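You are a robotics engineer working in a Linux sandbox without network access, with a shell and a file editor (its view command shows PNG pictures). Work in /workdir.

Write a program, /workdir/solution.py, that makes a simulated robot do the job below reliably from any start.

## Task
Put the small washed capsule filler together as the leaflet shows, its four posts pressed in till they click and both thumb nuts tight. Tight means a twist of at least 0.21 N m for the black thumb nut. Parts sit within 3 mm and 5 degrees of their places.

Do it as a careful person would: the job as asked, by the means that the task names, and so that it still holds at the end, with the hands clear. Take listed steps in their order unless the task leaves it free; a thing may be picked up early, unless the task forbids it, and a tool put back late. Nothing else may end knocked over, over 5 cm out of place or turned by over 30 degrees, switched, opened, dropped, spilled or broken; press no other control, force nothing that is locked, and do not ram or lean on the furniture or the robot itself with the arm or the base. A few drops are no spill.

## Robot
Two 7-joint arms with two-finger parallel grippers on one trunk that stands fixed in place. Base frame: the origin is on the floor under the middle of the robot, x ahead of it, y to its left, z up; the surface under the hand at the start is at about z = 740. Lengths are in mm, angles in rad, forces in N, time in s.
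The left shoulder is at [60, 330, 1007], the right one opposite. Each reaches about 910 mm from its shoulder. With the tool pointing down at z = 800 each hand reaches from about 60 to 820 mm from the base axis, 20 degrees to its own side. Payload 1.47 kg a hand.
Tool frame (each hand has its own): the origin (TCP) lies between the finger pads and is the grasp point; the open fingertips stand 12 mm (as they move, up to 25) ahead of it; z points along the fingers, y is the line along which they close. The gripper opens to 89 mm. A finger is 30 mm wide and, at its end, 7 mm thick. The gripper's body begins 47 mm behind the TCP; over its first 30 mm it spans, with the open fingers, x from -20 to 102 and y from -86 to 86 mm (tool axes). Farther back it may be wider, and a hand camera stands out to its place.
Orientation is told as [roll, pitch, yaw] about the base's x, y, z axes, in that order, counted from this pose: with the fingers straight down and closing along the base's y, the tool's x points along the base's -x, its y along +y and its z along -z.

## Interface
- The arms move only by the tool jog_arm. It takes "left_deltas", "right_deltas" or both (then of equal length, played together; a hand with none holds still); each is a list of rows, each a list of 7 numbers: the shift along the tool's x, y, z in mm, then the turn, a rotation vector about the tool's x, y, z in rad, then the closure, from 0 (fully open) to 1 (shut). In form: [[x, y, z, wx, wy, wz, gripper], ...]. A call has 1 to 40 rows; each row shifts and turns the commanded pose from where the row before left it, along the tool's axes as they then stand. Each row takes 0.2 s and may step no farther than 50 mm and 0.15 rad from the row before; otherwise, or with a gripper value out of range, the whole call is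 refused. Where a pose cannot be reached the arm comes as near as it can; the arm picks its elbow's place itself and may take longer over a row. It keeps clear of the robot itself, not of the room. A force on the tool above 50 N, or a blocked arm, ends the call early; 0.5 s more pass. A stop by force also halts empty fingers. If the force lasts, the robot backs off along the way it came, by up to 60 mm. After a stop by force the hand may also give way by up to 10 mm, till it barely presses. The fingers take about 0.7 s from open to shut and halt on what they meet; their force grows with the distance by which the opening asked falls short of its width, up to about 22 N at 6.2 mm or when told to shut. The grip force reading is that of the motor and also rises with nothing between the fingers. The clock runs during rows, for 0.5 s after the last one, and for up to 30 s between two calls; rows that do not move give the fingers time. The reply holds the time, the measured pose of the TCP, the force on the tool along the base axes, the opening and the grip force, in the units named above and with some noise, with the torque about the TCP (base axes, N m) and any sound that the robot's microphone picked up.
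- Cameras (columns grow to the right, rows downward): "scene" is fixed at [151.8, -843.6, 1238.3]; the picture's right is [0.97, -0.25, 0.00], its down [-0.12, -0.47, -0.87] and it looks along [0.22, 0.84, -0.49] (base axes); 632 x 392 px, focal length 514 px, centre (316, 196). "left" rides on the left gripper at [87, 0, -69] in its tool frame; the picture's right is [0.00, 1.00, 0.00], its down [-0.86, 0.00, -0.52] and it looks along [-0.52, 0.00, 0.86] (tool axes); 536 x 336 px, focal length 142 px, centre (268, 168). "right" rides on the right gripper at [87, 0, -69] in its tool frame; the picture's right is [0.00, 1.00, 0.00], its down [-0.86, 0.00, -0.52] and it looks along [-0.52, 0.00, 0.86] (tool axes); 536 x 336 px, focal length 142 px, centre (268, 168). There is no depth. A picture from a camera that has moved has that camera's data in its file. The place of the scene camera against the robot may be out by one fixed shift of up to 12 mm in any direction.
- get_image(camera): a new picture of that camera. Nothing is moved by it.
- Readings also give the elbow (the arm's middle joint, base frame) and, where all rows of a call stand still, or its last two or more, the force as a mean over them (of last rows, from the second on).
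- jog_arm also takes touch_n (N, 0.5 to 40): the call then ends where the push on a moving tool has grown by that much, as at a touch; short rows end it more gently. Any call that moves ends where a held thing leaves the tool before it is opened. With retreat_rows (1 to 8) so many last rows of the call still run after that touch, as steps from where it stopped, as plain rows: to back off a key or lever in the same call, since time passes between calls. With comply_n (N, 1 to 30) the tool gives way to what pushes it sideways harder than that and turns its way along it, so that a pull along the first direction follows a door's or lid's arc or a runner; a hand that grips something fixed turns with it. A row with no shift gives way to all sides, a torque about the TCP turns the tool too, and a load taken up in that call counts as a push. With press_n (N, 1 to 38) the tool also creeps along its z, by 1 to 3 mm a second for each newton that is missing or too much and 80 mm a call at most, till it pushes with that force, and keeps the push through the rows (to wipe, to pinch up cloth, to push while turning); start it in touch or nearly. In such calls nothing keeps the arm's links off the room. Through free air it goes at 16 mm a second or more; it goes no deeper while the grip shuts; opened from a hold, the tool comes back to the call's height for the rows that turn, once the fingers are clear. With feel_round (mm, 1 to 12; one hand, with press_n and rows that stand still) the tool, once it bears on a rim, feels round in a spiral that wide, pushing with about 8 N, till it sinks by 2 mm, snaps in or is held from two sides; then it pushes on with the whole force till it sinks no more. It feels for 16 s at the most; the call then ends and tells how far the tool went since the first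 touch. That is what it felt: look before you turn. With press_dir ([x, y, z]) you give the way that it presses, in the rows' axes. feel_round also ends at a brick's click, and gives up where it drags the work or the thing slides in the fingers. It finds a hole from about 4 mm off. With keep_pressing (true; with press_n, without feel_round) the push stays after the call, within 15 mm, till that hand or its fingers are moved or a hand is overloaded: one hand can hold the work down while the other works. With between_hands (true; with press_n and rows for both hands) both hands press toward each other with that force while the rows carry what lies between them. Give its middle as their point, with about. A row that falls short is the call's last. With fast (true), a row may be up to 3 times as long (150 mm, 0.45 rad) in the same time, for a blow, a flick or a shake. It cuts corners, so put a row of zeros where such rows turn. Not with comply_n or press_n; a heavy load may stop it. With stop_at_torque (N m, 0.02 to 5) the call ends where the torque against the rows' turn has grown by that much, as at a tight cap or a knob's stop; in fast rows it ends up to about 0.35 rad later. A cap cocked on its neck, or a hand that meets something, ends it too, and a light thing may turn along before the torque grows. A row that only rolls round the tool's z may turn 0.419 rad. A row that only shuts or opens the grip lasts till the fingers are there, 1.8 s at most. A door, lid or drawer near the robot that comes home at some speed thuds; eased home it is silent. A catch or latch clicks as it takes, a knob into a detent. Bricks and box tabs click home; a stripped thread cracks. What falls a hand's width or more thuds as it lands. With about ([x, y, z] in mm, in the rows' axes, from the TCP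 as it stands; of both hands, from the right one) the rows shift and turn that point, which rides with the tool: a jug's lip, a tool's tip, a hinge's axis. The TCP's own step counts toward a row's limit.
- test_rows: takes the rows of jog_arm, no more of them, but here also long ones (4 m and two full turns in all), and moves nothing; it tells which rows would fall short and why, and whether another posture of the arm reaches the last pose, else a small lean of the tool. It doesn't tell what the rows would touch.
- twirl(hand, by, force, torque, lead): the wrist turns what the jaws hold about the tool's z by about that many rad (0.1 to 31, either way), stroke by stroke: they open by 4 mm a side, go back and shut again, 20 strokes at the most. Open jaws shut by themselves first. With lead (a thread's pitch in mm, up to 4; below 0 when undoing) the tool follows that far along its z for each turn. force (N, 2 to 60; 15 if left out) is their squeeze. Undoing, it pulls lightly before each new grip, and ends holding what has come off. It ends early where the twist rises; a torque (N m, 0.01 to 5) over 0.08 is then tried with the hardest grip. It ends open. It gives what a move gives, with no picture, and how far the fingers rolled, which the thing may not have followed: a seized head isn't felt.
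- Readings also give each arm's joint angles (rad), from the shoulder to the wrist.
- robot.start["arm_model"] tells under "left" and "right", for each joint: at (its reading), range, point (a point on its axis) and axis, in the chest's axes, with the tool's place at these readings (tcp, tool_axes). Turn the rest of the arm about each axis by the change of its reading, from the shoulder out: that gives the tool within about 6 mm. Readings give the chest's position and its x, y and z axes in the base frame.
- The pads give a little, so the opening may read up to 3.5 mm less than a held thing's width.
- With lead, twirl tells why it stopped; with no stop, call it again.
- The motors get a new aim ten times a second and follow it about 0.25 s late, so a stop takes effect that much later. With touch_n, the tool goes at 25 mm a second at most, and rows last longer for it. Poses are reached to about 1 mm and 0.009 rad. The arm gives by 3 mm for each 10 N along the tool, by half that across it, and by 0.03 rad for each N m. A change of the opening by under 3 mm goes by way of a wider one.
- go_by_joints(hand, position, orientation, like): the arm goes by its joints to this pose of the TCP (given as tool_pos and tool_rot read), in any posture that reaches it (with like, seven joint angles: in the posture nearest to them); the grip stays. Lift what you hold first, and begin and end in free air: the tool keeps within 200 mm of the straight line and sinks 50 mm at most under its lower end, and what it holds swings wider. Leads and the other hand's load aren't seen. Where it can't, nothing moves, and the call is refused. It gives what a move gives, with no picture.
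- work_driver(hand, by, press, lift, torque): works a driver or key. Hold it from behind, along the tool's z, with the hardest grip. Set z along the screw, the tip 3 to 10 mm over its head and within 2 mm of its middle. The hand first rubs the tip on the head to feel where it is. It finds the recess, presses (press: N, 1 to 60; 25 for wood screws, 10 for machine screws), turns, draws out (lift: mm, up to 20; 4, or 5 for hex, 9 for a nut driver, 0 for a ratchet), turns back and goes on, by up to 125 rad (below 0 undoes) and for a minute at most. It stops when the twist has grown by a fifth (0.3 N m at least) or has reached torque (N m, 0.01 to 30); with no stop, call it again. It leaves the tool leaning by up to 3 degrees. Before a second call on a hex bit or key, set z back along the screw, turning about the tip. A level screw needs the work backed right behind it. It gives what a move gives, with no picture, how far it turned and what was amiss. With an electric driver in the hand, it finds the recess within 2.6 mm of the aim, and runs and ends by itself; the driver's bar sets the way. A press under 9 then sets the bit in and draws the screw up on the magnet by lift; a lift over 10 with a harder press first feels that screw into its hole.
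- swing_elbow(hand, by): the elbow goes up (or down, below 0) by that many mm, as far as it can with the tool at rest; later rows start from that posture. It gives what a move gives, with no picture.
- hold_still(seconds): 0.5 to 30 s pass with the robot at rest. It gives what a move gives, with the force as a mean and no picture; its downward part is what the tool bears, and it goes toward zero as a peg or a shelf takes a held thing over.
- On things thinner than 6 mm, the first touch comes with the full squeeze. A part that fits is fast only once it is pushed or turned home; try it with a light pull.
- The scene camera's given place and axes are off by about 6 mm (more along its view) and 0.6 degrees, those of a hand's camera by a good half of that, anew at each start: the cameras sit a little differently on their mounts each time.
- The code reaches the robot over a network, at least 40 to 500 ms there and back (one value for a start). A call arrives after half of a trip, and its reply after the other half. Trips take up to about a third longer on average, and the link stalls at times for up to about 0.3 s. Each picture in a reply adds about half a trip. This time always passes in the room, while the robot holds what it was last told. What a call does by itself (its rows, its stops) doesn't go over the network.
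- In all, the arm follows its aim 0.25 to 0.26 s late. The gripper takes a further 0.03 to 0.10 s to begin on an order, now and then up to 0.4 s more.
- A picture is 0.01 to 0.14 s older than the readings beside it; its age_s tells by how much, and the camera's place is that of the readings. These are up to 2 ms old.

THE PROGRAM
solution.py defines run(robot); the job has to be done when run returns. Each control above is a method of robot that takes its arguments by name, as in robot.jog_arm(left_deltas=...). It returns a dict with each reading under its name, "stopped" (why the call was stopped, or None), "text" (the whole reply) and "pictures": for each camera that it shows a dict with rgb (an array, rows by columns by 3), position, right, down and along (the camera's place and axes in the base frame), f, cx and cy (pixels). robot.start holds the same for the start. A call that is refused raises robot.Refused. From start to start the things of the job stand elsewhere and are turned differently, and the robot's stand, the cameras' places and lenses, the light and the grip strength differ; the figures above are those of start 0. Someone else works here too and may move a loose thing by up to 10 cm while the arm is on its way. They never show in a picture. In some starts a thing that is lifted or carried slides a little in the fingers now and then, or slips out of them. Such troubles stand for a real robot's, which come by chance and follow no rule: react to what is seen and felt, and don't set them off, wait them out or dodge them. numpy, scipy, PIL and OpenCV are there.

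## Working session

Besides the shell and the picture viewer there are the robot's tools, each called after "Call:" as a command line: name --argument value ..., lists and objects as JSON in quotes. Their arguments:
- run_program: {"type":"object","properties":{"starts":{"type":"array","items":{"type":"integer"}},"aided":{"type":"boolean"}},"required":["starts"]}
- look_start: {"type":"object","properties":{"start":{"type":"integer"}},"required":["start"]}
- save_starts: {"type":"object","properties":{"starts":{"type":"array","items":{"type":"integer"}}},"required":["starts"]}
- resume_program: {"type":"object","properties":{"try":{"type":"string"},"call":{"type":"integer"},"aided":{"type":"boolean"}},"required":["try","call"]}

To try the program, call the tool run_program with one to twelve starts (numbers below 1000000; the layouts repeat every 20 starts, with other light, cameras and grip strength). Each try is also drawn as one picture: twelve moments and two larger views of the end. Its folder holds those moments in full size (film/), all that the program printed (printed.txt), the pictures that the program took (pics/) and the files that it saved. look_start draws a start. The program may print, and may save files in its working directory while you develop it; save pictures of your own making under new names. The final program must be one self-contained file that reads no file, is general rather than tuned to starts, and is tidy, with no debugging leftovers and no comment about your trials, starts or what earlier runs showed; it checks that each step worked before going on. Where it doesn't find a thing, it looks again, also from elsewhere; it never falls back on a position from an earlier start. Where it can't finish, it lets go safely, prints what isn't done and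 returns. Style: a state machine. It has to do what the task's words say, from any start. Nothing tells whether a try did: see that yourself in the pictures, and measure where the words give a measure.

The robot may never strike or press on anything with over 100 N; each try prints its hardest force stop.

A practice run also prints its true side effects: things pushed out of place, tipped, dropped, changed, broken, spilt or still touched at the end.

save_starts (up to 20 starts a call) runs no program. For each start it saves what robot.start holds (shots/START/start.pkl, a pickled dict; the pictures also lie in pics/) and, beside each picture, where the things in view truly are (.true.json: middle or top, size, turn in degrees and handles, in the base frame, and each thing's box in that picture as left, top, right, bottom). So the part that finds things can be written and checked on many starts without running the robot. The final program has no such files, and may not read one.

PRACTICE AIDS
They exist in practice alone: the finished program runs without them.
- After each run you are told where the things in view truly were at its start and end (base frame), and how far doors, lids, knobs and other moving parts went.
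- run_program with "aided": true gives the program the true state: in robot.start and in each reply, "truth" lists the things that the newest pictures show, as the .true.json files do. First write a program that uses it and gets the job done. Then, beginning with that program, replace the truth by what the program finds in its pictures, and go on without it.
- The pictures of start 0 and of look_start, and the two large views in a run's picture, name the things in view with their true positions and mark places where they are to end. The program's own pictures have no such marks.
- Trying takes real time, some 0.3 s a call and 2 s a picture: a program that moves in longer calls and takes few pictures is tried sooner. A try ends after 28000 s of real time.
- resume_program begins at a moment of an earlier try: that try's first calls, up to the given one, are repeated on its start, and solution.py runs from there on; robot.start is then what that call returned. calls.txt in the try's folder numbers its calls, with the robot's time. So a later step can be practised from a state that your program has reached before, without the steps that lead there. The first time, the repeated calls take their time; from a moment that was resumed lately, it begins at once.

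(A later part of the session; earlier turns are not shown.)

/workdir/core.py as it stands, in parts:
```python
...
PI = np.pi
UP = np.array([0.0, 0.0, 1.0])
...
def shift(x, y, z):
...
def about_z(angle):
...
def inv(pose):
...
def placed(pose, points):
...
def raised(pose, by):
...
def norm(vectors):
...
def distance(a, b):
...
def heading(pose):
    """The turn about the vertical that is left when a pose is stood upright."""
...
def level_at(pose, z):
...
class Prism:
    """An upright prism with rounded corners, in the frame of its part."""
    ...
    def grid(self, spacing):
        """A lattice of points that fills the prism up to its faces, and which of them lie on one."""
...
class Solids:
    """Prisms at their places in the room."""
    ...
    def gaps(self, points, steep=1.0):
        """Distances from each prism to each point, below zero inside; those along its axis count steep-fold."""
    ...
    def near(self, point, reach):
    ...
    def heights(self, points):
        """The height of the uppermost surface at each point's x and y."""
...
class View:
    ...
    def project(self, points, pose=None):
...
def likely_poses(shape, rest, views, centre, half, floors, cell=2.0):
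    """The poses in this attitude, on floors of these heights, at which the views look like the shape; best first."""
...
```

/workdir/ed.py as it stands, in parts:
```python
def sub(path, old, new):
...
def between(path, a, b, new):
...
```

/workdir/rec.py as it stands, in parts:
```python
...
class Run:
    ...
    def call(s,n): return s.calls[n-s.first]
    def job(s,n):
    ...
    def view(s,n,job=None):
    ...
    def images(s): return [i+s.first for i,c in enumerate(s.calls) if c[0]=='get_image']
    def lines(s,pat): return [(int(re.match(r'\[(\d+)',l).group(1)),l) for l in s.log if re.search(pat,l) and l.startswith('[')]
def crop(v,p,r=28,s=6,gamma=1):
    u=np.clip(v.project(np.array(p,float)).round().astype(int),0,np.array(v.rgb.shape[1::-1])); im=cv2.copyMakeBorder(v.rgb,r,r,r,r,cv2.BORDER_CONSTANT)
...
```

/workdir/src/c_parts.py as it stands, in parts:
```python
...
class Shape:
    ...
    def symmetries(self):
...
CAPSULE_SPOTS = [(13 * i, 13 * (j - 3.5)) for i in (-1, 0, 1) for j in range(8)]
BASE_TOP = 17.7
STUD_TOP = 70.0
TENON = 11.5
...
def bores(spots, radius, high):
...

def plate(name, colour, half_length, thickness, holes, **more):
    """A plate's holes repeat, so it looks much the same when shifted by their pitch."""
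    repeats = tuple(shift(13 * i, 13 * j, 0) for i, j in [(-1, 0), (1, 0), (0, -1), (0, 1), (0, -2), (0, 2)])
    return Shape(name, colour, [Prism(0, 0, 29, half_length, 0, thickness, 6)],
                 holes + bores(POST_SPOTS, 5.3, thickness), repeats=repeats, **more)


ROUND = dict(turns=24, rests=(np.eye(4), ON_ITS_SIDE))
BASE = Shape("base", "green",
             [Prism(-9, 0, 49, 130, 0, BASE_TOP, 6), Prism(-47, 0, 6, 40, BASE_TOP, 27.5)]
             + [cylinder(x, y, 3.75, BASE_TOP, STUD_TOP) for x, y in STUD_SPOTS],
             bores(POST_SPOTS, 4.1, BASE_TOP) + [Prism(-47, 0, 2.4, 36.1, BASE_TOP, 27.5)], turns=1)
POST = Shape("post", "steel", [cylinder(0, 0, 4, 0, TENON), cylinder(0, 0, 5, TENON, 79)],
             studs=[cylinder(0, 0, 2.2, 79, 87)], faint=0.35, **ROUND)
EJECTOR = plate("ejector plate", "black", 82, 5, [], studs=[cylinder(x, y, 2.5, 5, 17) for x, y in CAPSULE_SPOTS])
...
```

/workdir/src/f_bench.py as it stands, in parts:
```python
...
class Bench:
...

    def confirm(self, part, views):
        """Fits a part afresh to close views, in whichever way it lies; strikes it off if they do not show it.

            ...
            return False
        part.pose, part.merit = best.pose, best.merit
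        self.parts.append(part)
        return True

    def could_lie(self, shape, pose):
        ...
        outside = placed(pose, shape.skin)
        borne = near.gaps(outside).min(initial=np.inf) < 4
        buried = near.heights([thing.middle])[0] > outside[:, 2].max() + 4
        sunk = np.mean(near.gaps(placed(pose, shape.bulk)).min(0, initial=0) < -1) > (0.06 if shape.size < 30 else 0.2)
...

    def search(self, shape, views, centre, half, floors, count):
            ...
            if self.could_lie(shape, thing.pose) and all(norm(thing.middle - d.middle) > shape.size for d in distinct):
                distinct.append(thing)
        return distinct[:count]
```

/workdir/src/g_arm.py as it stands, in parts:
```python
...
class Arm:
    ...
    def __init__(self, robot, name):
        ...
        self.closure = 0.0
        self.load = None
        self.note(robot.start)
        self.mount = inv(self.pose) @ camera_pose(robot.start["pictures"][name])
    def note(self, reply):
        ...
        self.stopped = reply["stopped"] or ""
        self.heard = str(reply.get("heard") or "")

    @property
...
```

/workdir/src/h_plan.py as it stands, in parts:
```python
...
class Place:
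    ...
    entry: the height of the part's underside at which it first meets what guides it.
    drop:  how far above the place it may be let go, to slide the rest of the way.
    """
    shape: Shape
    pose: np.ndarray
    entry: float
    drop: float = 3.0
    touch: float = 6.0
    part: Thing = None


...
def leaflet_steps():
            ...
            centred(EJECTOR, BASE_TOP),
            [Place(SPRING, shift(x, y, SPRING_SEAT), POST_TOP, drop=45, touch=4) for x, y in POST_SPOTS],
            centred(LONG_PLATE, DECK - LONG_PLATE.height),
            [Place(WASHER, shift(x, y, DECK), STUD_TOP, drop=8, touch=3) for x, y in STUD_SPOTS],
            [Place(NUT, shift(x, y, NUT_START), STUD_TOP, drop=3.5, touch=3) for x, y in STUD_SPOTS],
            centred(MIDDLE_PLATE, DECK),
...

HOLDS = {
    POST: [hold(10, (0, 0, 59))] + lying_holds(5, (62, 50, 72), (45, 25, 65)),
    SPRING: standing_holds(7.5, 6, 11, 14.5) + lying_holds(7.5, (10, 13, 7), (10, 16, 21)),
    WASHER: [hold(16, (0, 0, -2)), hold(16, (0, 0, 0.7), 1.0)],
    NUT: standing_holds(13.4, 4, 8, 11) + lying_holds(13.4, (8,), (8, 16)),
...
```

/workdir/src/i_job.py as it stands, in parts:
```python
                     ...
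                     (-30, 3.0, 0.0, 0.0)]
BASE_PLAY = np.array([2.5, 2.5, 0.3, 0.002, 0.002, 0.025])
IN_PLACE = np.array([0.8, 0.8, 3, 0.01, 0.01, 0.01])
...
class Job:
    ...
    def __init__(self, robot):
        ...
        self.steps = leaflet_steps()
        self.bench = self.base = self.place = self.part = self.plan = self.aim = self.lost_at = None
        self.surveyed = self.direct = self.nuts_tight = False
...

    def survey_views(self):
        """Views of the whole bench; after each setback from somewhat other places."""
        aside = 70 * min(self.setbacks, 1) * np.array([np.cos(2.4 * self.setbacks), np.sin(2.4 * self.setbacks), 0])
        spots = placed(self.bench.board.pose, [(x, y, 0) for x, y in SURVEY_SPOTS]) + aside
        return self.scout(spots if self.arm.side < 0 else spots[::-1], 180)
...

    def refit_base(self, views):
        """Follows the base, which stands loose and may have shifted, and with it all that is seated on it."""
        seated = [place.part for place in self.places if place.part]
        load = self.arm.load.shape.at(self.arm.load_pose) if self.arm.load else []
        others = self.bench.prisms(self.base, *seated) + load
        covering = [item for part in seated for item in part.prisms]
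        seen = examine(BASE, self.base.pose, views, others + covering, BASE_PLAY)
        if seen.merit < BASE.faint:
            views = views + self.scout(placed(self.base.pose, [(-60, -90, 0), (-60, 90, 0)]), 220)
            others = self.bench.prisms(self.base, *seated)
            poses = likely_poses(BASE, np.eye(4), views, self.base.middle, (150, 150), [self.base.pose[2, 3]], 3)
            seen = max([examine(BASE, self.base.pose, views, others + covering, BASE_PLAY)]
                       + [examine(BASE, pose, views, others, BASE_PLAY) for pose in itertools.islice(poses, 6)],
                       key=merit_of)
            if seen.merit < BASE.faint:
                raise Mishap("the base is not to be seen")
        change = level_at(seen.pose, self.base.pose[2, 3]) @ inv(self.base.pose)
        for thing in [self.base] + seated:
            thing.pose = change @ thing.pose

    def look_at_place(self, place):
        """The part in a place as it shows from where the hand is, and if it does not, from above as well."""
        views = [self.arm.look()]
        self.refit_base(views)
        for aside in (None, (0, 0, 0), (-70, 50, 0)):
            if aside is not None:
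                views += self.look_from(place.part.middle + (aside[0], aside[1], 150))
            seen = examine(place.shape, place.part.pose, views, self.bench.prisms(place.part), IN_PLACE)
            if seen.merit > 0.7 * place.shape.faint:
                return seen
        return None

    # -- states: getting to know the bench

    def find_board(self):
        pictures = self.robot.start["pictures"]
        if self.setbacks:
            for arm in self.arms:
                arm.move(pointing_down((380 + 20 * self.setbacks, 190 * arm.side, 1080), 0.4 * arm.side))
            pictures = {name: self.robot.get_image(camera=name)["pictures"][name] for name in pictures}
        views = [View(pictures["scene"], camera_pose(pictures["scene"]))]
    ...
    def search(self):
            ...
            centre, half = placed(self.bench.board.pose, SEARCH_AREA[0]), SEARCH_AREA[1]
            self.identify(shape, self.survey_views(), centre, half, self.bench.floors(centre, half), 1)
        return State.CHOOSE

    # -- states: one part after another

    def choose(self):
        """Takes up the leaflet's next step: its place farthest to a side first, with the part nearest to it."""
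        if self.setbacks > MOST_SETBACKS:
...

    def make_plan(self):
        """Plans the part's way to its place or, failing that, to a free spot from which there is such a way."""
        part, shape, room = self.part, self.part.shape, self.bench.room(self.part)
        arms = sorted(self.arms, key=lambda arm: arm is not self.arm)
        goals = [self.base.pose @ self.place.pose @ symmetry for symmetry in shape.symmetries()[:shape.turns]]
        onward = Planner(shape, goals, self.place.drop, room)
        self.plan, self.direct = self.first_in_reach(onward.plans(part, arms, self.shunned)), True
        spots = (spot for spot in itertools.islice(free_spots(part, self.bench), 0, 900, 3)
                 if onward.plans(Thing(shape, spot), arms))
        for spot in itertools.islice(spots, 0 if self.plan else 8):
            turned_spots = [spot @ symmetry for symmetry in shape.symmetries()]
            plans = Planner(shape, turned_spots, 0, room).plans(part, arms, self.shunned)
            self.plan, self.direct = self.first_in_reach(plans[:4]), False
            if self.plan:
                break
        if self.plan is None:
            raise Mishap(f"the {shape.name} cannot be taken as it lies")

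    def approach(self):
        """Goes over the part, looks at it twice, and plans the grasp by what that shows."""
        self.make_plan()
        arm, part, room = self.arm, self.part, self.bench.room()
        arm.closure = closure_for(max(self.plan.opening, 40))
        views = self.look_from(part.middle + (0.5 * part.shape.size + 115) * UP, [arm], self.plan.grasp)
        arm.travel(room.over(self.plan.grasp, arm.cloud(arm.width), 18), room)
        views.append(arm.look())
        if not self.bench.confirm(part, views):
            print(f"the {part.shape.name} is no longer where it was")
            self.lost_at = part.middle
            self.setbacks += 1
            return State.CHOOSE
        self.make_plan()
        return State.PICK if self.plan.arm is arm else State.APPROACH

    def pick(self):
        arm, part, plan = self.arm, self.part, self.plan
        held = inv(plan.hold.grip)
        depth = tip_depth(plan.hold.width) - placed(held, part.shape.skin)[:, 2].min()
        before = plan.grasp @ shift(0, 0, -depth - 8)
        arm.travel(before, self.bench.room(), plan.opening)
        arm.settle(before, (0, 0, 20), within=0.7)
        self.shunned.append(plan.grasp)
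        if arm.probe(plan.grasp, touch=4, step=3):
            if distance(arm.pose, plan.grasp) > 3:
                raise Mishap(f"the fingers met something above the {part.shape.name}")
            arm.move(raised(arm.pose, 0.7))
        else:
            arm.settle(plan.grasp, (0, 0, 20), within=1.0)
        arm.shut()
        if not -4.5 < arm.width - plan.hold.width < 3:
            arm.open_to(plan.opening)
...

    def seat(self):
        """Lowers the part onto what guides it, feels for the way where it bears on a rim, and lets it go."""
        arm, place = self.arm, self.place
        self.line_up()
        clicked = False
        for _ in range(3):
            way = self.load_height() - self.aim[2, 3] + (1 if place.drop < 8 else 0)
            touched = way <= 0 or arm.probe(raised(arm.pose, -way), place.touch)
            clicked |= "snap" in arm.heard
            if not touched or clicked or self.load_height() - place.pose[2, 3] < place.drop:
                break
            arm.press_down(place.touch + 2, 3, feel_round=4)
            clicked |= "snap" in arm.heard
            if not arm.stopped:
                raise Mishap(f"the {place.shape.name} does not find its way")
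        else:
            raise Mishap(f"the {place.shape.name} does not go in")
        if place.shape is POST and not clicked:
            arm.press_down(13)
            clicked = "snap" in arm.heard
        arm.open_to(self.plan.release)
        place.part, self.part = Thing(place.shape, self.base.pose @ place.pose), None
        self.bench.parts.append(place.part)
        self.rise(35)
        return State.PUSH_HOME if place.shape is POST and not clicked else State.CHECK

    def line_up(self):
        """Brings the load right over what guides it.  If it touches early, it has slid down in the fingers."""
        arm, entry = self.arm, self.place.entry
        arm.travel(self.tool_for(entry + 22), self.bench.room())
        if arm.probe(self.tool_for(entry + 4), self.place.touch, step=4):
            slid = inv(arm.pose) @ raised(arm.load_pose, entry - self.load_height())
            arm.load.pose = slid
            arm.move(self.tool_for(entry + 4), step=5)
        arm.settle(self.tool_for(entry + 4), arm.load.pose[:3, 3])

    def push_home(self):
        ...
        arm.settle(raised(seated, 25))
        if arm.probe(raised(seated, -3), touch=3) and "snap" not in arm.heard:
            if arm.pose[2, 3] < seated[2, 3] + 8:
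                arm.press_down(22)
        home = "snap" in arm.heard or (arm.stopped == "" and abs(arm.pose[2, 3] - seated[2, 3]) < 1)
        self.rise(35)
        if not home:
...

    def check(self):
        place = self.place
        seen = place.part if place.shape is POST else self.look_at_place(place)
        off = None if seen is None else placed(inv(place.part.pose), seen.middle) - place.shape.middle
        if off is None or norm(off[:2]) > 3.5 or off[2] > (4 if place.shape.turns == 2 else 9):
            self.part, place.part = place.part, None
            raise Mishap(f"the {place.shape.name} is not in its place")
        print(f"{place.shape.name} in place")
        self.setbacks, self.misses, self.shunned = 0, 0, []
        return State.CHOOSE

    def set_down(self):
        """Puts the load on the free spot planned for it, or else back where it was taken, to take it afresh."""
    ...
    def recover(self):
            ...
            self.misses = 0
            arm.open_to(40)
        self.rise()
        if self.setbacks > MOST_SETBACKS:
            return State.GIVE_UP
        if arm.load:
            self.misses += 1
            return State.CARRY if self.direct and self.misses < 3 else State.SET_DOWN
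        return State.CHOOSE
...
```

```bash
cd /workdir; ./L 016_start4 433 459 | cut -c1-190; echo; ./L 016_start4 516 553 | cut -c1-190
```

```text
[433 534s] plan left direct hold 0 open 40.8 34.8 wind [1.09 1.] goal [544.99 223.24 815.]
[433 534s] PICK thumb nut
[434 537s] jog l 3 [298.7 -131.7 789.6] [0. 0. -0.] F [-0.1 0. -0.7] M -0.01 w 41.1 
[435 538s] jog l 1 [298.6 -130.9 790.] [0. 0. -0.] F [0. 0.5 0.3] M 0.01 w 41.1 
[436 540s] jog l 7 {'touch_n': 4} [298.7 -131.5 768.6] [0. 0. -0.] F [0. -1.1 -1.1] M -0.01 w 41.1 
[437 541s] jog l 2 [298.7 -131.5 768.5] [0. 0. -0.] F [-0.3 -0.2 0.3] M -0.01 w 28.1 
[438 542s] jog l 4 [298. -131.5 795.] [0. 0. -0.] F [0.4 -0.8 -1.] M -0.02 w 28.1 
[438 542s] CARRY thumb nut
[439 546s] jog l 15 [544.8 223.3 883.3] [-0. 0. 0.78] F [0.3 -0.6 0.] M 0.01 w 28.1 
[440 546s] load shift [0. 0. 0.] [0. 0. 0.] thumb nut m0.70 [545.96 223.75 862.14] yaw45.2 tilt2.2 | before 
[442 548s] jog l 4 [561.2 66.3 903.5] [0. -0. 0.53] F [-0.2 0.1 -0.3] M 0.0 w 28.1 
[445 550s] jog l 5 [546.6 263.5 907.1] [0. 0. 0.78] F [0.1 0.4 -0.4] M -0.03 w 28.1 
[446 550s] base [552.04 124.56 752.] -179.6 moved 15.0 m0.72
[446 550s] SEAT thumb nut
[447 560s] jog l 23 [552.9 14.1 884.3] [0.01 -0. -2.35] F [-0.2 -0.4 0.] M -0.01 w 27.2 
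[448 561s] jog l 2 [553.2 12. 871.5] [-0. 0. -2.35] F [0.5 0.2 0.] M -0.03 w 27.2 
[449 563s] jog l 5 {'touch_n': 3} [553.1 13. 854.4] [-0. 0. -2.35] F [0.1 0.4 -0.5] M -0.01 w 27.2 
[450 564s] jog l 1 [553.6 12. 853.1] [-0. 0. -2.35] F [-0.3 -0.7 0.4] M -0.02 w 27.2 
[451 564s] jog l 1 [552.1 12.6 853.1] [-0. 0. -2.35] F [0.2 0. 0.3] M 0.0 w 27.2 
[452 565s] jog l 1 [552.6 11.7 854.2] [-0. 0. -2.35] F [0.8 0.1 -0.1] M -0.03 w 27.2 
[453 566s] jog l 1 [552.9 13. 853.8] [-0. 0. -2.35] F [0.1 1.1 0.2] M -0.01 w 27.2 
[454 568s] jog l 7 {'touch_n': 3} [553.4 12.7 846.2] [-0. 0. -2.35] F [0.8 -0.4 -0.3] M -0.02 w 27.2 {'stopped': 'row 7 (left hand): TOUCH
[455 572s] jog l 3 {'press_n': 5, 'feel_round': 4} [554.7 13.3 835.] [0. 0. -2.35] F [-0.8 0.8 0.4] M -0.01 w 27.2 {'stopped': 'row 3 (left hand): it sank and bears again, or is held from tw
[456 573s] jog l 2 [554.7 13.3 835.] [0. 0. -2.35] F [0. 0. 0.7] M -0.02 w 35.0 
[457 575s] jog l 5 [554.6 14.2 875.1] [0. 0. -2.35] F [-0.9 0.1 0.] M 0.04 w 35.0 
[458 576s] jog l 2 [555.6 12.5 904.] [0. 0. -2.35] F [-0.2 1.2 -0.6] M 0.0 w 35.0 
[458 576s] CHECK thumb nut

[516 641s] plan left direct hold 0 open 32.2 34.8 wind [4.5 4.4] goal [546.48 222.17 815.]
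[516 641s] PICK thumb nut
[517 645s] jog l 3 [554.6 13.6 855.4] [0. 0. -2.36] F [-0.7 -0.1 0.] M -0.02 w 32.1 
[518 647s] jog l 7 {'touch_n': 4} [554.2 15. 836.4] [0. 0. -2.36] F [0.4 -0.1 -0.2] M -0.02 w 32.1 
[519 647s] jog l 1 [554.1 14.9 836.5] [0. 0. -2.36] F [-0.1 0.1 -0.5] M 0.01 w 32.1 
[520 648s] jog l 1 [553.9 13.5 835.6] [0. 0. -2.36] F [1. -1. -0.2] M 0.0 w 32.1 
[521 649s] jog l 2 [553.9 13.5 835.6] [0. 0. -2.36] F [-0.3 0.4 -0.2] M 0.0 w 27.1 
[522 651s] jog l 4 [553.7 13.5 863.2] [0. 0. -2.36] F [-0.2 -0.4 0.3] M -0.01 w 27.1 
[522 651s] CARRY thumb nut
[523 653s] jog l 8 [547.4 221.1 882.6] [-0.01 -0. -2.1] F [0.1 -0.2 -1.1] M -0.01 w 27.1 
[524 653s] load shift [0. 0. 0.] [0. 0. 0.] thumb nut m0.70 [546.67 220.22 860.86] yaw-120.2 tilt0.8 | before 
[524 653s] base [544.64 109.37 752.] -0.48 moved 1.3 m1.23
[524 653s] SEAT thumb nut
[525 654s] jog l 2 [544.7 220.9 873.4] [-0. 0.01 -2.1] F [-0.3 0.1 -0.1] M 0.05 w 27.1 
[526 656s] jog l 5 {'touch_n': 3} [545.1 221.7 855.] [0.01 0. -2.1] F [0.2 0.1 -0.1] M 0.01 w 27.1 
[527 656s] jog l 1 [545.5 220.5 855.4] [0.01 0. -2.1] F [0.5 0.1 -0.4] M 0.0 w 27.1 
[528 657s] jog l 1 [545.1 221.5 853.9] [0.01 0. -2.1] F [-0.4 0.1 -0.5] M -0.01 w 27.1 
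[529 658s] jog l 1 [545.1 221.7 855.] [0.01 0. -2.1] F [-0.3 -0.1 0.4] M 0.03 w 27.1 
[530 659s] jog l 1 [544.4 220. 853.9] [0.01 0. -2.1] F [-0.7 0.7 0.1] M 0.0 w 27.1 
[531 660s] jog l 1 [545.3 220.6 854.9] [0.01 0. -2.1] F [0. 0.3 -0.5] M -0.03 w 27.1 
[532 660s] jog l 1 [545.2 220.6 854.8] [0.01 0. -2.1] F [0.4 0.6 -0.1] M -0.01 w 27.1 
[533 662s] jog l 7 {'touch_n': 3} [545.5 221.7 850.8] [0. 0. -2.1] F [0.1 -0.5 -0.7] M -0.02 w 27.1 {'stopped': 'row 4 (left hand): TOUCH
[534 676s] jog l 3 {'press_n': 5, 'feel_round': 4} [535.8 224.4 844.] [0.01 0. -2.14] F [-2.4 -0.8 7.8] M -0.04 w 26.1 {'the left tool went since the first touch': '[-10.0, 2.5, -0.4]'}
[534 676s] MISHAP the thumb nut does not find its way
[534 676s] >> seat: the thumb nut does not find its way
[534 676s] RECOVER thumb nut
[535 677s] jog l 3 [534.9 225.6 862.] [0. -0.01 -2.14] F [1. 0.9 -0.2] M 0.01 w 26.1 
[536 677s] jog l 1 [535.3 224.6 866.6] [0.01 0. -2.14] F [0.3 0.8 -1.2] M 0.0 w 26.1 
[536 677s] CARRY thumb nut
[537 678s] jog l 1 [545.9 222.2 876.4] [0. 0.01 -2.1] F [-1.1 0. 1.] M 0.02 w 26.1 
[538 678s] load shift [0. 0. 0.] [0. 0. 0.] thumb nut m0.68 [545.74 221.68 854.95] yaw-120.6 tilt2.0 | before 
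[538 678s] base [538.95 114.66 752.] 2.03 moved 7.8 m1.32
[538 678s] SEAT thumb nut
[539 680s] jog l 3 [535.3 226. 872.7] [-0. -0. -2.05] F [-0.9 -0.1 0.5] M 0.0 w 26.1 
[540 682s] jog l 5 {'touch_n': 3} [535.1 226. 854.] [0. -0.01 -2.06] F [-0.2 -0.5 -0.3] M 0.02 w 26.1 
[541 683s] jog l 1 [534. 225.9 853.8] [0. 0.01 -2.06] F [-0.7 -0.1 1.] M 0.03 w 26.1 
[542 683s] jog l 1 [534.5 226.5 855.1] [-0. -0. -2.06] F [-0.6 -0.4 0.4] M 0.0 w 26.1 
[543 685s] jog l 7 {'touch_n': 3} [535.1 226.2 850.7] [-0. -0. -2.06] F [-1.4 0.1 0.2] M 0.01 w 26.1 {'stopped': 'row 5 (left hand): TOUCH
[544 703s] jog l 3 {'press_n': 5, 'feel_round': 4} [530.8 228.3 843.8] [0. 0. -2.08] F [3.3 0.6 2.] M 0.0 w 26.1 {'the left tool went since the first touch': '[-4.0, 1.8, -0.1]'}
[544 703s] MISHAP the thumb nut does not find its way
[544 703s] >> seat: the thumb nut does not find its way
[544 703s] RECOVER thumb nut
[545 704s] jog l 5 [528.4 227.2 876.5] [-0. -0. -2.08] F [0.6 0.6 0.8] M -0.01 w 26.1 
[546 705s] jog l 1 [530.6 227.9 876.6] [0. 0. -2.08] F [0.1 0. -0.2] M -0.01 w 26.1 
[546 705s] CARRY thumb nut
[547 706s] jog l 1 [535.4 227.5 876.3] [0. 0. -2.07] F [-0.7 0.5 0.6] M -0.02 w 26.1 
[548 706s] load shift [0. 0. 0.] [0. 0. 0.] thumb nut m0.69 [535.12 226.93 854.86] yaw-118.0 tilt1.5 | before 
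[548 706s] base [535.97 116.03 752.] 4.14 moved 3.3 m1.22
[548 706s] SEAT thumb nut
[549 707s] jog l 3 [528.1 226.4 872.4] [-0. -0. -2.02] F [0.2 0.4 0.2] M -0.02 w 26.1 
[550 709s] jog l 5 {'touch_n': 3} [527.4 228.1 855.1] [-0. -0. -2.02] F [0.5 -0.1 0.2] M 0.01 w 26.1 
[551 710s] jog l 1 [527.8 227. 854.9] [-0. -0. -2.02] F [0.4 0.3 0.6] M -0.02 w 26.1 
[552 711s] jog l 7 {'touch_n': 3} [528.1 227.7 850.5] [-0. -0. -2.02] F [0. -1.1 0.1] M 0.0 w 26.1 {'stopped': 'row 4 (left hand): TOUCH
[553 728s] jog l 3 {'press_n': 5, 'feel_round': 4} [518.7 229.4 843.8] [-0.01 0. -2.01] F [3.3 9.6 5.6] M 0.01 w 26.1 {'the left tool went since the first touch': '[-9.1, 1.6, -0.2]'}
[553 728s] MISHAP the thumb nut does not find its way
[553 728s] >> seat: the thumb nut does not find its way
[553 728s] RECOVER thumb nut
```

```bash
cd /workdir; export OMP_NUM_THREADS=1; ls runs/016_start4 runs/016_start4/film | grep -v job_ | tr '\n' ' '; cat > t8.py <<'E'
from rec import *
R=Run('016_start4'); last=None
for n in R.images():
    if n>300:
        v=R.view(n); t=[x for x in v.truth or [] if 'capping' in x['name']]
        if t and t[0]['centre']!=last: print(n,t[0]['centre'],t[0]['tilt'],t[0].get('turn')); last=t[0]['centre']
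J=R.job(509); print(J.bench.leaflet.pose)
ns=[n for n in R.images() if 478<n<510]; print(ns)
vs=[R.view(n) for n in ns]; vs.sort(key=lambda v:norm(v.eye-(765,191,900)))
grid([R.view(ns[0]).rgb,R.view(ns[1]).rgb,vs[0].rgb,R.view(548).rgb],'v/a.png',2,1.3)
print(vs[0].project(np.array([764.86,191.46,789.06])))
E
python3 t8.py
```

```text
runs/016_start4: calls.txt film film.png log.txt pics printed.txt rec.pkl solution.py  runs/016_start4/film: 00_0s.png 01_27s.png 02_58s.png 03_115s.png 04_146s.png 05_181s.png 06_238s.png 07_302s.png 08_376s.png 09_465s.png 10_607s.png 11_747s.png 304 [477.0, 335.0, 769.0] 0 None
[[  0.84   0.23   0.49 715.26]
 [ -0.2    0.97  -0.11 125.37]
 [ -0.5   -0.     0.86 746.2 ]
 [  0.     0.     0.     1.  ]]
[481, 484, 487, 490, 493, 496, 499, 503, 506, 509]
[  37.01 -392.25]
```

View /workdir/v/a.png

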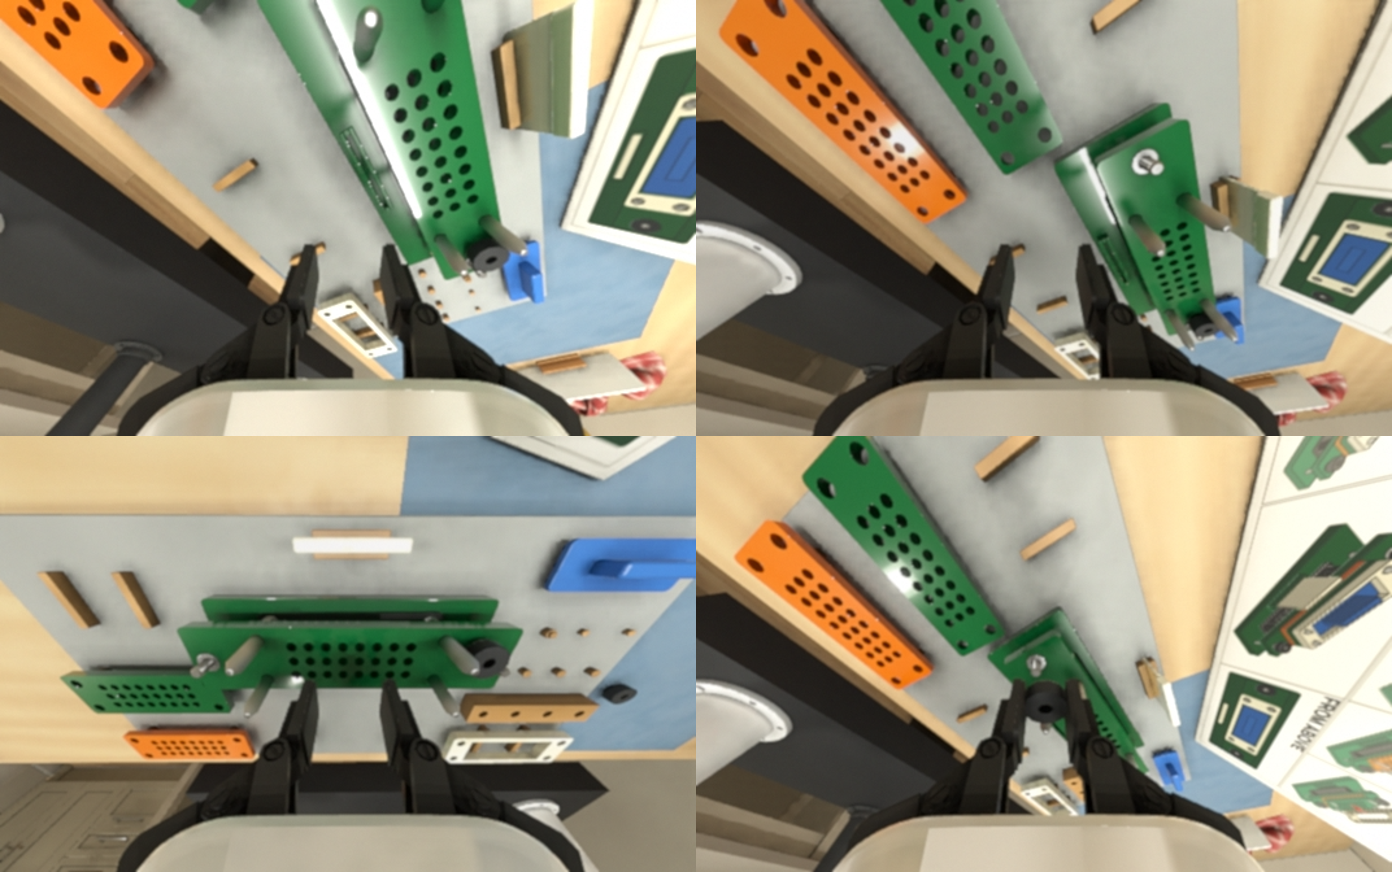

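```bash
cd /workdir; ./L 016_start4 553 999 | cut -c1-190; cat runs/016_start4/printed.txt | tail -5
```

```text
[553 728s] jog l 3 {'press_n': 5, 'feel_round': 4} [518.7 229.4 843.8] [-0.01 0. -2.01] F [3.3 9.6 5.6] M 0.01 w 26.1 {'the left tool went since the first touch': '[-9.1, 1.6, -0.2]'}
[553 728s] MISHAP the thumb nut does not find its way
[553 728s] >> seat: the thumb nut does not find its way
[553 728s] RECOVER thumb nut
[554 729s] jog l 3 [514.6 222.2 860.4] [-0.02 0. -2.03] F [0.8 -3.4 -7.3] M -0.06 w 26.1 
[555 730s] jog l 1 [518.9 229.8 868.1] [-0. 0.01 -2.01] F [-0.1 -0.8 -6.3] M 0.01 w 26.1 
[555 730s] GIVE_UP thumb nut
[555 730s] SET_DOWN thumb nut
[556 737s] jog l 32 [556.1 14.6 891.6] [-0.01 -0. -0.01] F [0.5 -0.4 -0.3] M 0.0 w 26.1 
[557 738s] jog l 3 [554.3 13.7 865.] [-0. 0. -0.01] F [-0.1 0. 0.4] M -0.03 w 26.1 
[558 739s] jog l 4 {'touch_n': 3} [554.3 13.5 851.] [0.01 0. -0.02] F [0.4 -0.1 0.4] M -0.01 w 26.1 
[559 740s] jog l 13 {'touch_n': 3} [554.6 13.4 850.9] [0.01 0. -0.02] F [-0.3 0.4 0.] M 0.0 w 26.1 {'stopped': 'row 3 (left hand): TOUCH
[560 742s] jog l 2 [554.6 13.4 850.8] [0.01 0. -0.02] F [0.3 0.6 -0.1] M 0.0 w 35.4 
[561 743s] jog l 5 [554.3 14.4 884.4] [0.01 0. -0.02] F [0.1 0.5 -0.3] M 0.0 w 35.4 
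[562 744s] jog l 1 [554.5 13.2 884.6] [0.01 0. -0.02] F [-0.4 0.5 -0.9] M -0.03 w 35.4 
[562 744s] CHOOSE thumb nut
[562 744s] GIVE_UP thumb nut
[562 744s] WITHDRAW thumb nut
[563 747s] jog l 14 [328.3 479.2 1021.] [-0. 0.01 0.9] F [0.4 -0.3 -0.2] M 0.01 w 88.9 
[563 747s] >> not done: thumb nut, thumb nut, middle plate, capping plate, guard frame, scraper card, tamper, tightening
12 placed, 747s; check: the thumb nut is not in its place; the thumb nut is no longer where it was; seat: the thumb nut does not find its way; seat: the thumb nut does not find its way; seat: the thumb nut does not find its way; not done: thumb nut, thumb nut, middle plate, capping plate, guard frame, scraper card, tamper, tightening
```

View /workdir/runs/016_start4/film/11_747s.png

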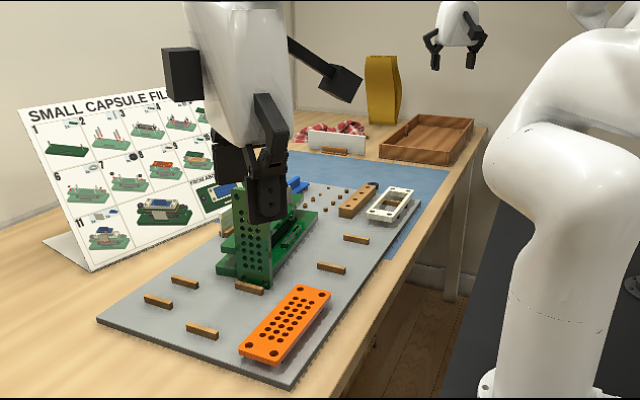

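```bash
cd /workdir
cat > e1.py <<'E'
from ed import *
sub('src/c_parts.py','''def plate(name, colour, half_length, thickness, holes, **more):
    """A plate's holes repeat, so it looks much the same when shifted by their pitch."""
    repeats = tuple(shift(13 * i, 13 * j, 0) for i, j in [(-1, 0), (1, 0), (0, -1), (0, 1), (0, -2), (0, 2)])
    return Shape(name, colour, [Prism(0, 0, 29, half_length, 0, thickness, 6)],
                 holes + bores(POST_SPOTS, 5.3, thickness), repeats=repeats, **more)
''','''def plate(name, colour, half_length, thickness, holes, **more):
    return Shape(name, colour, [Prism(0, 0, 29, half_length, 0, thickness, 6)],
                 holes + bores(POST_SPOTS, 5.3, thickness), repeats=HOLE_PITCHES, **more)


@functools.lru_cache(maxsize=None)
def stacked(layers):
    """The base as one shape with these plates, each given with the height of its underside."""
    def lifted(kind):
        return [replace(prism, low=prism.low + z, high=prism.high + z)
                for shape, z in ((BASE, 0),) + layers for prism in getattr(shape, kind)]

    return Shape("filler", "green", lifted("prisms"), lifted("holes"), turns=1, repeats=HOLE_PITCHES)
''')
sub('src/c_parts.py','''BASE_TOP = 17.7
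''','''# A plate's holes repeat, so it looks much the same when shifted by their pitch.
HOLE_PITCHES = tuple(shift(13 * i, 13 * j, 0) for i, j in [(-1, 0), (1, 0), (0, -1), (0, 1), (0, -2), (0, 2)])
BASE_TOP = 17.7
''')
sub('src/f_bench.py','''    def confirm(self, part, views):''','''    def unsunk(self, thing):
        """The thing, raised out of whatever bears it if its fit has put it a little too low."""
        points = placed(thing.pose, thing.shape.skin)
        under = Solids(self.prisms(self.leaflet)).near(thing.middle, thing.shape.size + 30)
        depths = under.heights(points) - points[:, 2]
        return replace(thing, pose=raised(thing.pose, depths[depths < 2.5].max(initial=0)))

    def confirm(self, part, views):''')
sub('src/f_bench.py','''        part.pose, part.merit = best.pose, best.merit
''','''        part.pose, part.merit = self.unsunk(best).pose, best.merit
''')
sub('src/f_bench.py','''        borne = near.gaps(outside).min(initial=np.inf) < 4
''','''        borne = Solids(self.prisms(self.leaflet)).near(thing.middle, shape.size + 5).gaps(outside).min(initial=9) < 4
''')
sub('src/f_bench.py','''                distinct.append(thing)
''','''                distinct.append(self.unsunk(thing))
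''')
sub('src/h_plan.py','''    WASHER: [hold(16, (0, 0, -2)), hold(16, (0, 0, 0.7), 1.0)],''','''    WASHER: [hold(16, (0, 0, -4.5)), hold(16, (0, 0, -2), 0.5), PINCH],''')
sub('src/h_plan.py','''HOLDS = {''','''PINCH = hold(16, (0, 0, 0.7), 1.0)
HOLDS = {''')
sub('src/h_plan.py','''STUD_TOP, drop=8, touch=3)''','''STUD_TOP, drop=9, touch=3)''')
between('src/i_job.py','    def refit_base(self, views):','    # -- states: getting to know','''    def refit_base(self, views):
        """Follows the base, which stands loose and may have shifted, and with it all that is seated on it."""
        seated = [self.base] + [place.part for place in self.places if place.part]
        plates = [place for place in self.places if place.part and place.shape.repeats]
        filler = stacked(tuple((place.shape, place.pose[2, 3]) for place in plates))
        others = self.bench.prisms(self.base, *(place.part for place in plates))
        seen = examine(filler, self.base.pose, views, others, BASE_PLAY)
        if seen.merit < SURE:
            views = views + self.scout(placed(self.base.pose, [(-50, -70, 0), (-50, 70, 0)]), 220)
            seen = examine(filler, self.base.pose, views, others, 2 * BASE_PLAY)
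        if seen.merit < SURE:
            poses = likely_poses(filler, np.eye(4), views, self.base.middle, (150, 150), [self.base.pose[2, 3]], 3)
            poses = (pose for pose in poses if abs(heading(inv(self.base.pose) @ pose)) < PI / 2)
            seen = max([seen] + [examine(filler, pose, views, self.bench.prisms(*seated), BASE_PLAY)
                                 for pose in itertools.islice(poses, 6)], key=merit_of)
        if seen.merit < filler.faint:
            raise Mishap("the base is not to be seen")
        change = level_at(seen.pose, self.base.pose[2, 3]) @ inv(self.base.pose)
        for thing in seated:
            thing.pose = change @ thing.pose

    def look_at_place(self, place):
        """The part in a place as it shows from the hand and from above, and if it does not, from aside as well."""
        views = [self.arm.look()] + self.look_from(place.part.middle + 135 * UP)
        self.refit_base(views)
        for aside in (None, (-70, 50, 140), (-70, -50, 140)):
            views += self.look_from(place.part.middle + aside) if aside else []
            seen = examine(place.shape, place.part.pose, views, self.bench.prisms(place.part), IN_PLACE)
            if seen.merit > 0.7 * place.shape.faint:
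                return seen
        return None

    def lies_in(self, place, part):
        off = placed(inv(self.base.pose @ place.pose), part.middle) - place.shape.middle
        return norm(off[:2]) < 3 and off[2] < place.slack and abs(part.pose[2, 2]) > np.cos(15 / (place.shape.size + 100))

    def settle_in(self, place, part):
        """Notes that a part is in its place."""
        part.pose, part.racked, place.part = self.base.pose @ place.pose, False, part
        self.doubted, self.setbacks, self.misses, self.shunned = None, 0, 0, []
        print(f"{place.shape.name} in place")
        return State.CHOOSE

''')
sub('src/h_plan.py','''    drop:  how far above the place it may be let go, to slide the rest of the way.
''','''    drop:  how far above the place it may be let go, to slide the rest of the way.
    touch: the force that counts as a touch.
    slack: how far above the place the pictures may put it when it is there.
''')
sub('src/h_plan.py','''    touch: float = 6.0
''','''    touch: float = 6.0
    slack: float = 3.0
''')
sub('src/h_plan.py','''POST_TOP, drop=45, touch=4)''','''POST_TOP, drop=45, touch=4, slack=9)''')
sub('src/h_plan.py','''STUD_TOP, drop=9, touch=3)''','''STUD_TOP, drop=9, touch=3, slack=5)''')
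sub('src/h_plan.py','''STUD_TOP, drop=3.5, touch=3)''','''STUD_TOP, drop=3.5, touch=3, slack=4)''')
sub('src/i_job.py','''BASE_PLAY =''','''SURE = 0.9
BASE_PLAY =''')
sub('src/i_job.py','''self.aim = self.lost_at = None''','''self.aim = None
        self.lost_at = self.doubted = None''')
sub('src/i_job.py','''self.bench.floors(centre, half), 1)
        return State.CHOOSE
''','''self.bench.floors(centre, half), 1)
        if len(self.loose(shape)) == known and self.doubted:
            print(f"the {shape.name} was felt to go in, and shows nowhere else")
            self.bench.parts.append(self.doubted)
            return self.settle_in(self.place, self.doubted)
        return State.CHOOSE
''')
between('src/i_job.py','    def make_plan(self):','    def pick(self):','''    def make_plan(self):
        """Plans the part's way to its place or, failing that, to a free spot from which there is such a way."""
        part, shape, room = self.part, self.part.shape, self.bench.room(self.part)
        arms = sorted(self.arms, key=lambda arm: arm is not self.arm)
        goals = [self.base.pose @ self.place.pose @ symmetry for symmetry in shape.symmetries()[:shape.turns]]
        onward = Planner(shape, goals, self.place.drop, room)
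        self.plan, self.direct = self.first_in_reach(onward.plans(part, arms, self.shunned)), True
        spots = (spot for spot in itertools.islice(free_spots(part, self.bench), 0, 900, 3)
                 if onward.plans(Thing(shape, spot), arms))
        for spot in itertools.islice(spots, 0 if self.plan else 8):
            turned_spots = [spot @ symmetry for symmetry in shape.symmetries()]
            plans = Planner(shape, turned_spots, 0, room).plans(part, arms, self.shunned)
            self.plan, self.direct = self.first_in_reach(plans[:4]), False
            if self.plan:
                break
        return self.plan

    def approach(self):
        """Goes over the part, looks at it twice, and plans the grasp by what that shows."""
        part, room = self.part, self.bench.room()
        eye = part.middle + (0.5 * part.shape.size + 115) * UP
        if self.make_plan():
            self.arm.closure = closure_for(max(self.plan.opening, 40))
            views = self.look_from(eye, [self.arm], self.plan.grasp)
            self.arm.travel(room.over(self.plan.grasp, self.arm.cloud(self.arm.width), 18), room)
            views.append(self.arm.look())
        else:
            views = self.look_from(eye) + self.look_from(eye + 60 * self.elsewhere())
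        looker = self.arm
        if not self.bench.confirm(part, views):
            print(f"the {part.shape.name} is no longer where it was")
            self.lost_at = part.middle
            self.setbacks += 1
            return State.CHOOSE
        if self.doubted and self.lies_in(self.place, part):
            return self.settle_in(self.place, part)
        self.doubted = None
        if not self.make_plan():
            raise Mishap(f"the {part.shape.name} cannot be taken as it lies")
        return State.PICK if self.arm is looker else State.APPROACH

''')
sub('src/i_job.py','''    def survey_views(self):
        """Views of the whole bench; after each setback from somewhat other places."""
        aside = 70 * min(self.setbacks, 1) * np.array([np.cos(2.4 * self.setbacks), np.sin(2.4 * self.setbacks), 0])
''','''    def elsewhere(self):
        """A level direction that is another one after each setback."""
        return about_z(2.4 * self.setbacks)[:3, 0]

    def survey_views(self):
        """Views of the whole bench; after each setback from somewhat other places."""
        aside = 70 * min(self.setbacks, 1) * self.elsewhere()
''')
between('src/i_job.py','    def seat(self):','    def line_up(self):','''    def seat(self):
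        """Lowers the part onto what guides it and lets it go.  Where it sticks it is pushed, then felt into its way."""
        arm, place = self.arm, self.place
        self.line_up()
        clicked, moving = False, True
        for means in ("lower", "push", "feel") * 3:
            before = self.load_height()
            if means == "lower":
                way = before - self.aim[2, 3] + (1 if place.drop < 8 else 0)
                if way <= 0 or not arm.probe(raised(arm.pose, -way), place.touch):
                    break
            elif means == "push":
                arm.press_down(place.touch + 2)
            elif not moving:
                arm.press_down(place.touch + 2, 3, feel_round=4)
            clicked, moving = "snap" in arm.heard, before - self.load_height() > 1.5
            if clicked or self.load_height() - place.pose[2, 3] < place.drop:
                break
            if means == "feel" and "sank" not in arm.stopped and "went" in arm.felt and not moving:
                raise Mishap(f"the {place.shape.name} does not find its way")
        else:
            raise Mishap(f"the {place.shape.name} does not go in")
        if place.shape is POST and not clicked:
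            arm.press_down(13)
            clicked = "snap" in arm.heard
        self.let_go()
        return State.PUSH_HOME if place.shape is POST and not clicked else State.CHECK

    def let_go(self):
        """Leaves the load in the place."""
        self.arm.open_to(self.plan.release)
        self.place.part, self.part = Thing(self.place.shape, self.base.pose @ self.place.pose), None
        self.bench.parts.append(self.place.part)
        self.rise(35)

''')
sub('src/i_job.py','''        clicked, moving = False, True
        for means in ("lower", "push", "feel") * 3:
            before = self.load_height()
            if means == "lower":
                way = before - self.aim[2, 3] + (1 if place.drop < 8 else 0)
                if way <= 0 or not arm.probe(raised(arm.pose, -way), place.touch):
                    break
            elif means == "push":
                arm.press_down(place.touch + 2)
            elif not moving:
                arm.press_down(place.touch + 2, 3, feel_round=4)
            clicked, moving = "snap" in arm.heard, before - self.load_height() > 1.5
            if clicked or self.load_height() - place.pose[2, 3] < place.drop:
                break
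            if means == "feel" and "sank" not in arm.stopped and "went" in arm.felt and not moving:
                raise Mishap(f"the {place.shape.name} does not find its way")
        else:
            raise Mishap(f"the {place.shape.name} does not go in")
        if place.shape is POST and not clicked:
            arm.press_down(13)
            clicked = "snap" in arm.heard
        self.let_go()
        return State.PUSH_HOME if place.shape is POST and not clicked else State.CHECK
''','''        arm.clicked = False
        for _ in range(4):
            way = self.load_height() - self.aim[2, 3] + (1 if place.drop < 8 else 0)
            if way <= 0 or not arm.probe(raised(arm.pose, -way), place.touch) or self.is_down():
                break
            if not (self.sinks(rows=5) or self.sinks(rows=3, feel_round=4)):
                raise Mishap(f"the {place.shape.name} does not find its way")
            if self.is_down():
                break
        else:
            raise Mishap(f"the {place.shape.name} does not go in")
        if place.shape is POST and not arm.clicked:
            arm.press_down(13)
        self.let_go()
        return State.PUSH_HOME if place.shape is POST and not arm.clicked else State.CHECK

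    def is_down(self):
        return self.arm.clicked or self.load_height() - self.place.pose[2, 3] < self.place.drop

    def sinks(self, **how):
        """Presses the load down, and tells whether that got it any further."""
        before = self.load_height()
        self.arm.press_down(self.place.touch + 2, **how)
        return self.is_down() or before - self.load_height() > 2
''')
sub('src/g_arm.py','''        self.heard = str(reply.get("heard") or "")
''','''        self.clicked |= "snap" in str(reply.get("heard"))
''')
sub('src/g_arm.py','''        self.load = None
        self.note(robot.start)''','''        self.load, self.clicked = None, False
        self.note(robot.start)''')
sub('src/i_job.py','''        if arm.probe(raised(seated, -3), touch=3) and "snap" not in arm.heard:
            if arm.pose[2, 3] < seated[2, 3] + 8:
                arm.press_down(22)
        home = "snap" in arm.heard or (arm.stopped == "" and abs(arm.pose[2, 3] - seated[2, 3]) < 1)
''','''        touched = arm.probe(raised(seated, -3), touch=3)
        if touched and not arm.clicked and arm.pose[2, 3] < seated[2, 3] + 8:
            arm.press_down(22)
        home = arm.clicked or (touched and arm.pose[2, 3] < seated[2, 3] + 0.5)
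''')
between('src/i_job.py','    def check(self):','    def set_down(self):','''    def check(self):
        """Looks whether the part is in its place.  For a post, the click has told."""
        place, part = self.place, self.place.part
        seen = part if place.shape is POST else self.look_at_place(place)
        if seen and self.lies_in(place, seen):
            return self.settle_in(place, part)
        self.doubted, place.part = part, None
        raise Mishap(f"the {place.shape.name} does not show in its place")

''')
sub('src/i_job.py','''            arm.open_to(40)
        self.rise()
''','''            arm.open_to(40)
        if arm.load and arm.probe(raised(arm.pose, 12), touch=3) and self.load_height() < self.place.entry + 2:
            print(f"the {self.place.shape.name} is caught on what guides it")
            self.let_go()
            return State.CHECK
        self.rise()
''')
sub('src/i_job.py','''        if arm.probe(plan.grasp, touch=4, step=3):
            if distance(arm.pose, plan.grasp) > 3:
                raise Mishap(f"the fingers met something above the {part.shape.name}")
            arm.move(raised(arm.pose, 0.7))
        else:
            arm.settle(plan.grasp, (0, 0, 20), within=1.0)
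        arm.shut()
''','''        if not arm.probe(plan.grasp, touch=4, step=3):
            arm.settle(plan.grasp, (0, 0, 20), within=1.0)
        elif distance(arm.pose, plan.grasp) > 3:
            raise Mishap(f"the fingers met something above the {part.shape.name}")
        elif plan.hold is not PINCH:
            arm.move(raised(arm.pose, 0.7))
        if plan.hold is PINCH:
            arm.press_down(2)
        arm.shut()
''')
E
python3 e1.py; ./build.sh dev; cat > t8.py <<'E'
from rec import *
import time
for name in ['016_start4','016_start6','016_start9']:
  R=Run(name)
  for n,l in R.lines(r'  base \['):
    if R.call(n)[0]!='get_image': continue
    J=R.job(n); v=R.view(n); 
    tr=[x for x in v.truth or [] if x['name']=='long hole plate']
    plates=[p for p in J.places if p.part and p.shape.repeats]
    if len(plates)<1 or (len(plates)<2 and n%3): continue
    t=time.time(); F=stacked(tuple((p.shape,p.pose[2,3]) for p in plates)); others=J.bench.prisms(J.base,*(p.part for p in plates))
    s=examine(F,J.base.pose,[v],others,BASE_PLAY)
    print(name[4:],n,len(plates),s.pose[:3,3],round(np.degrees(heading(s.pose)),1),round(s.merit,2),'true',tr and tr[0]['centre'],'old',l.split('base')[1][:60],round(time.time()-t,1))
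E
OMP_NUM_THREADS=1 python3 t8.py
```

```text
Traceback (most recent call last):
  File "/workdir/t8.py", line 7, in <module>
    J=R.job(n); v=R.view(n);
                  ~~~~~~^^^
  File "/workdir/rec.py", line 27, in view
    arm.note(s.call(m)[2]); v=arm.view(p); v.tool=arm.pose; v.width=arm.width; v.rgb=p['rgb']; t=r.get('truth'); v.truth=t['things'] if isinstance(t,dict) else t
    ~~~~~~~~^^^^^^^^^^^^^^
  File "/workdir/core.py", line 959, in note
    self.clicked |= "snap" in str(reply.get("heard"))
    ^^^^^^^^^^^^
AttributeError: 'Arm' object has no attribute 'clicked'
```

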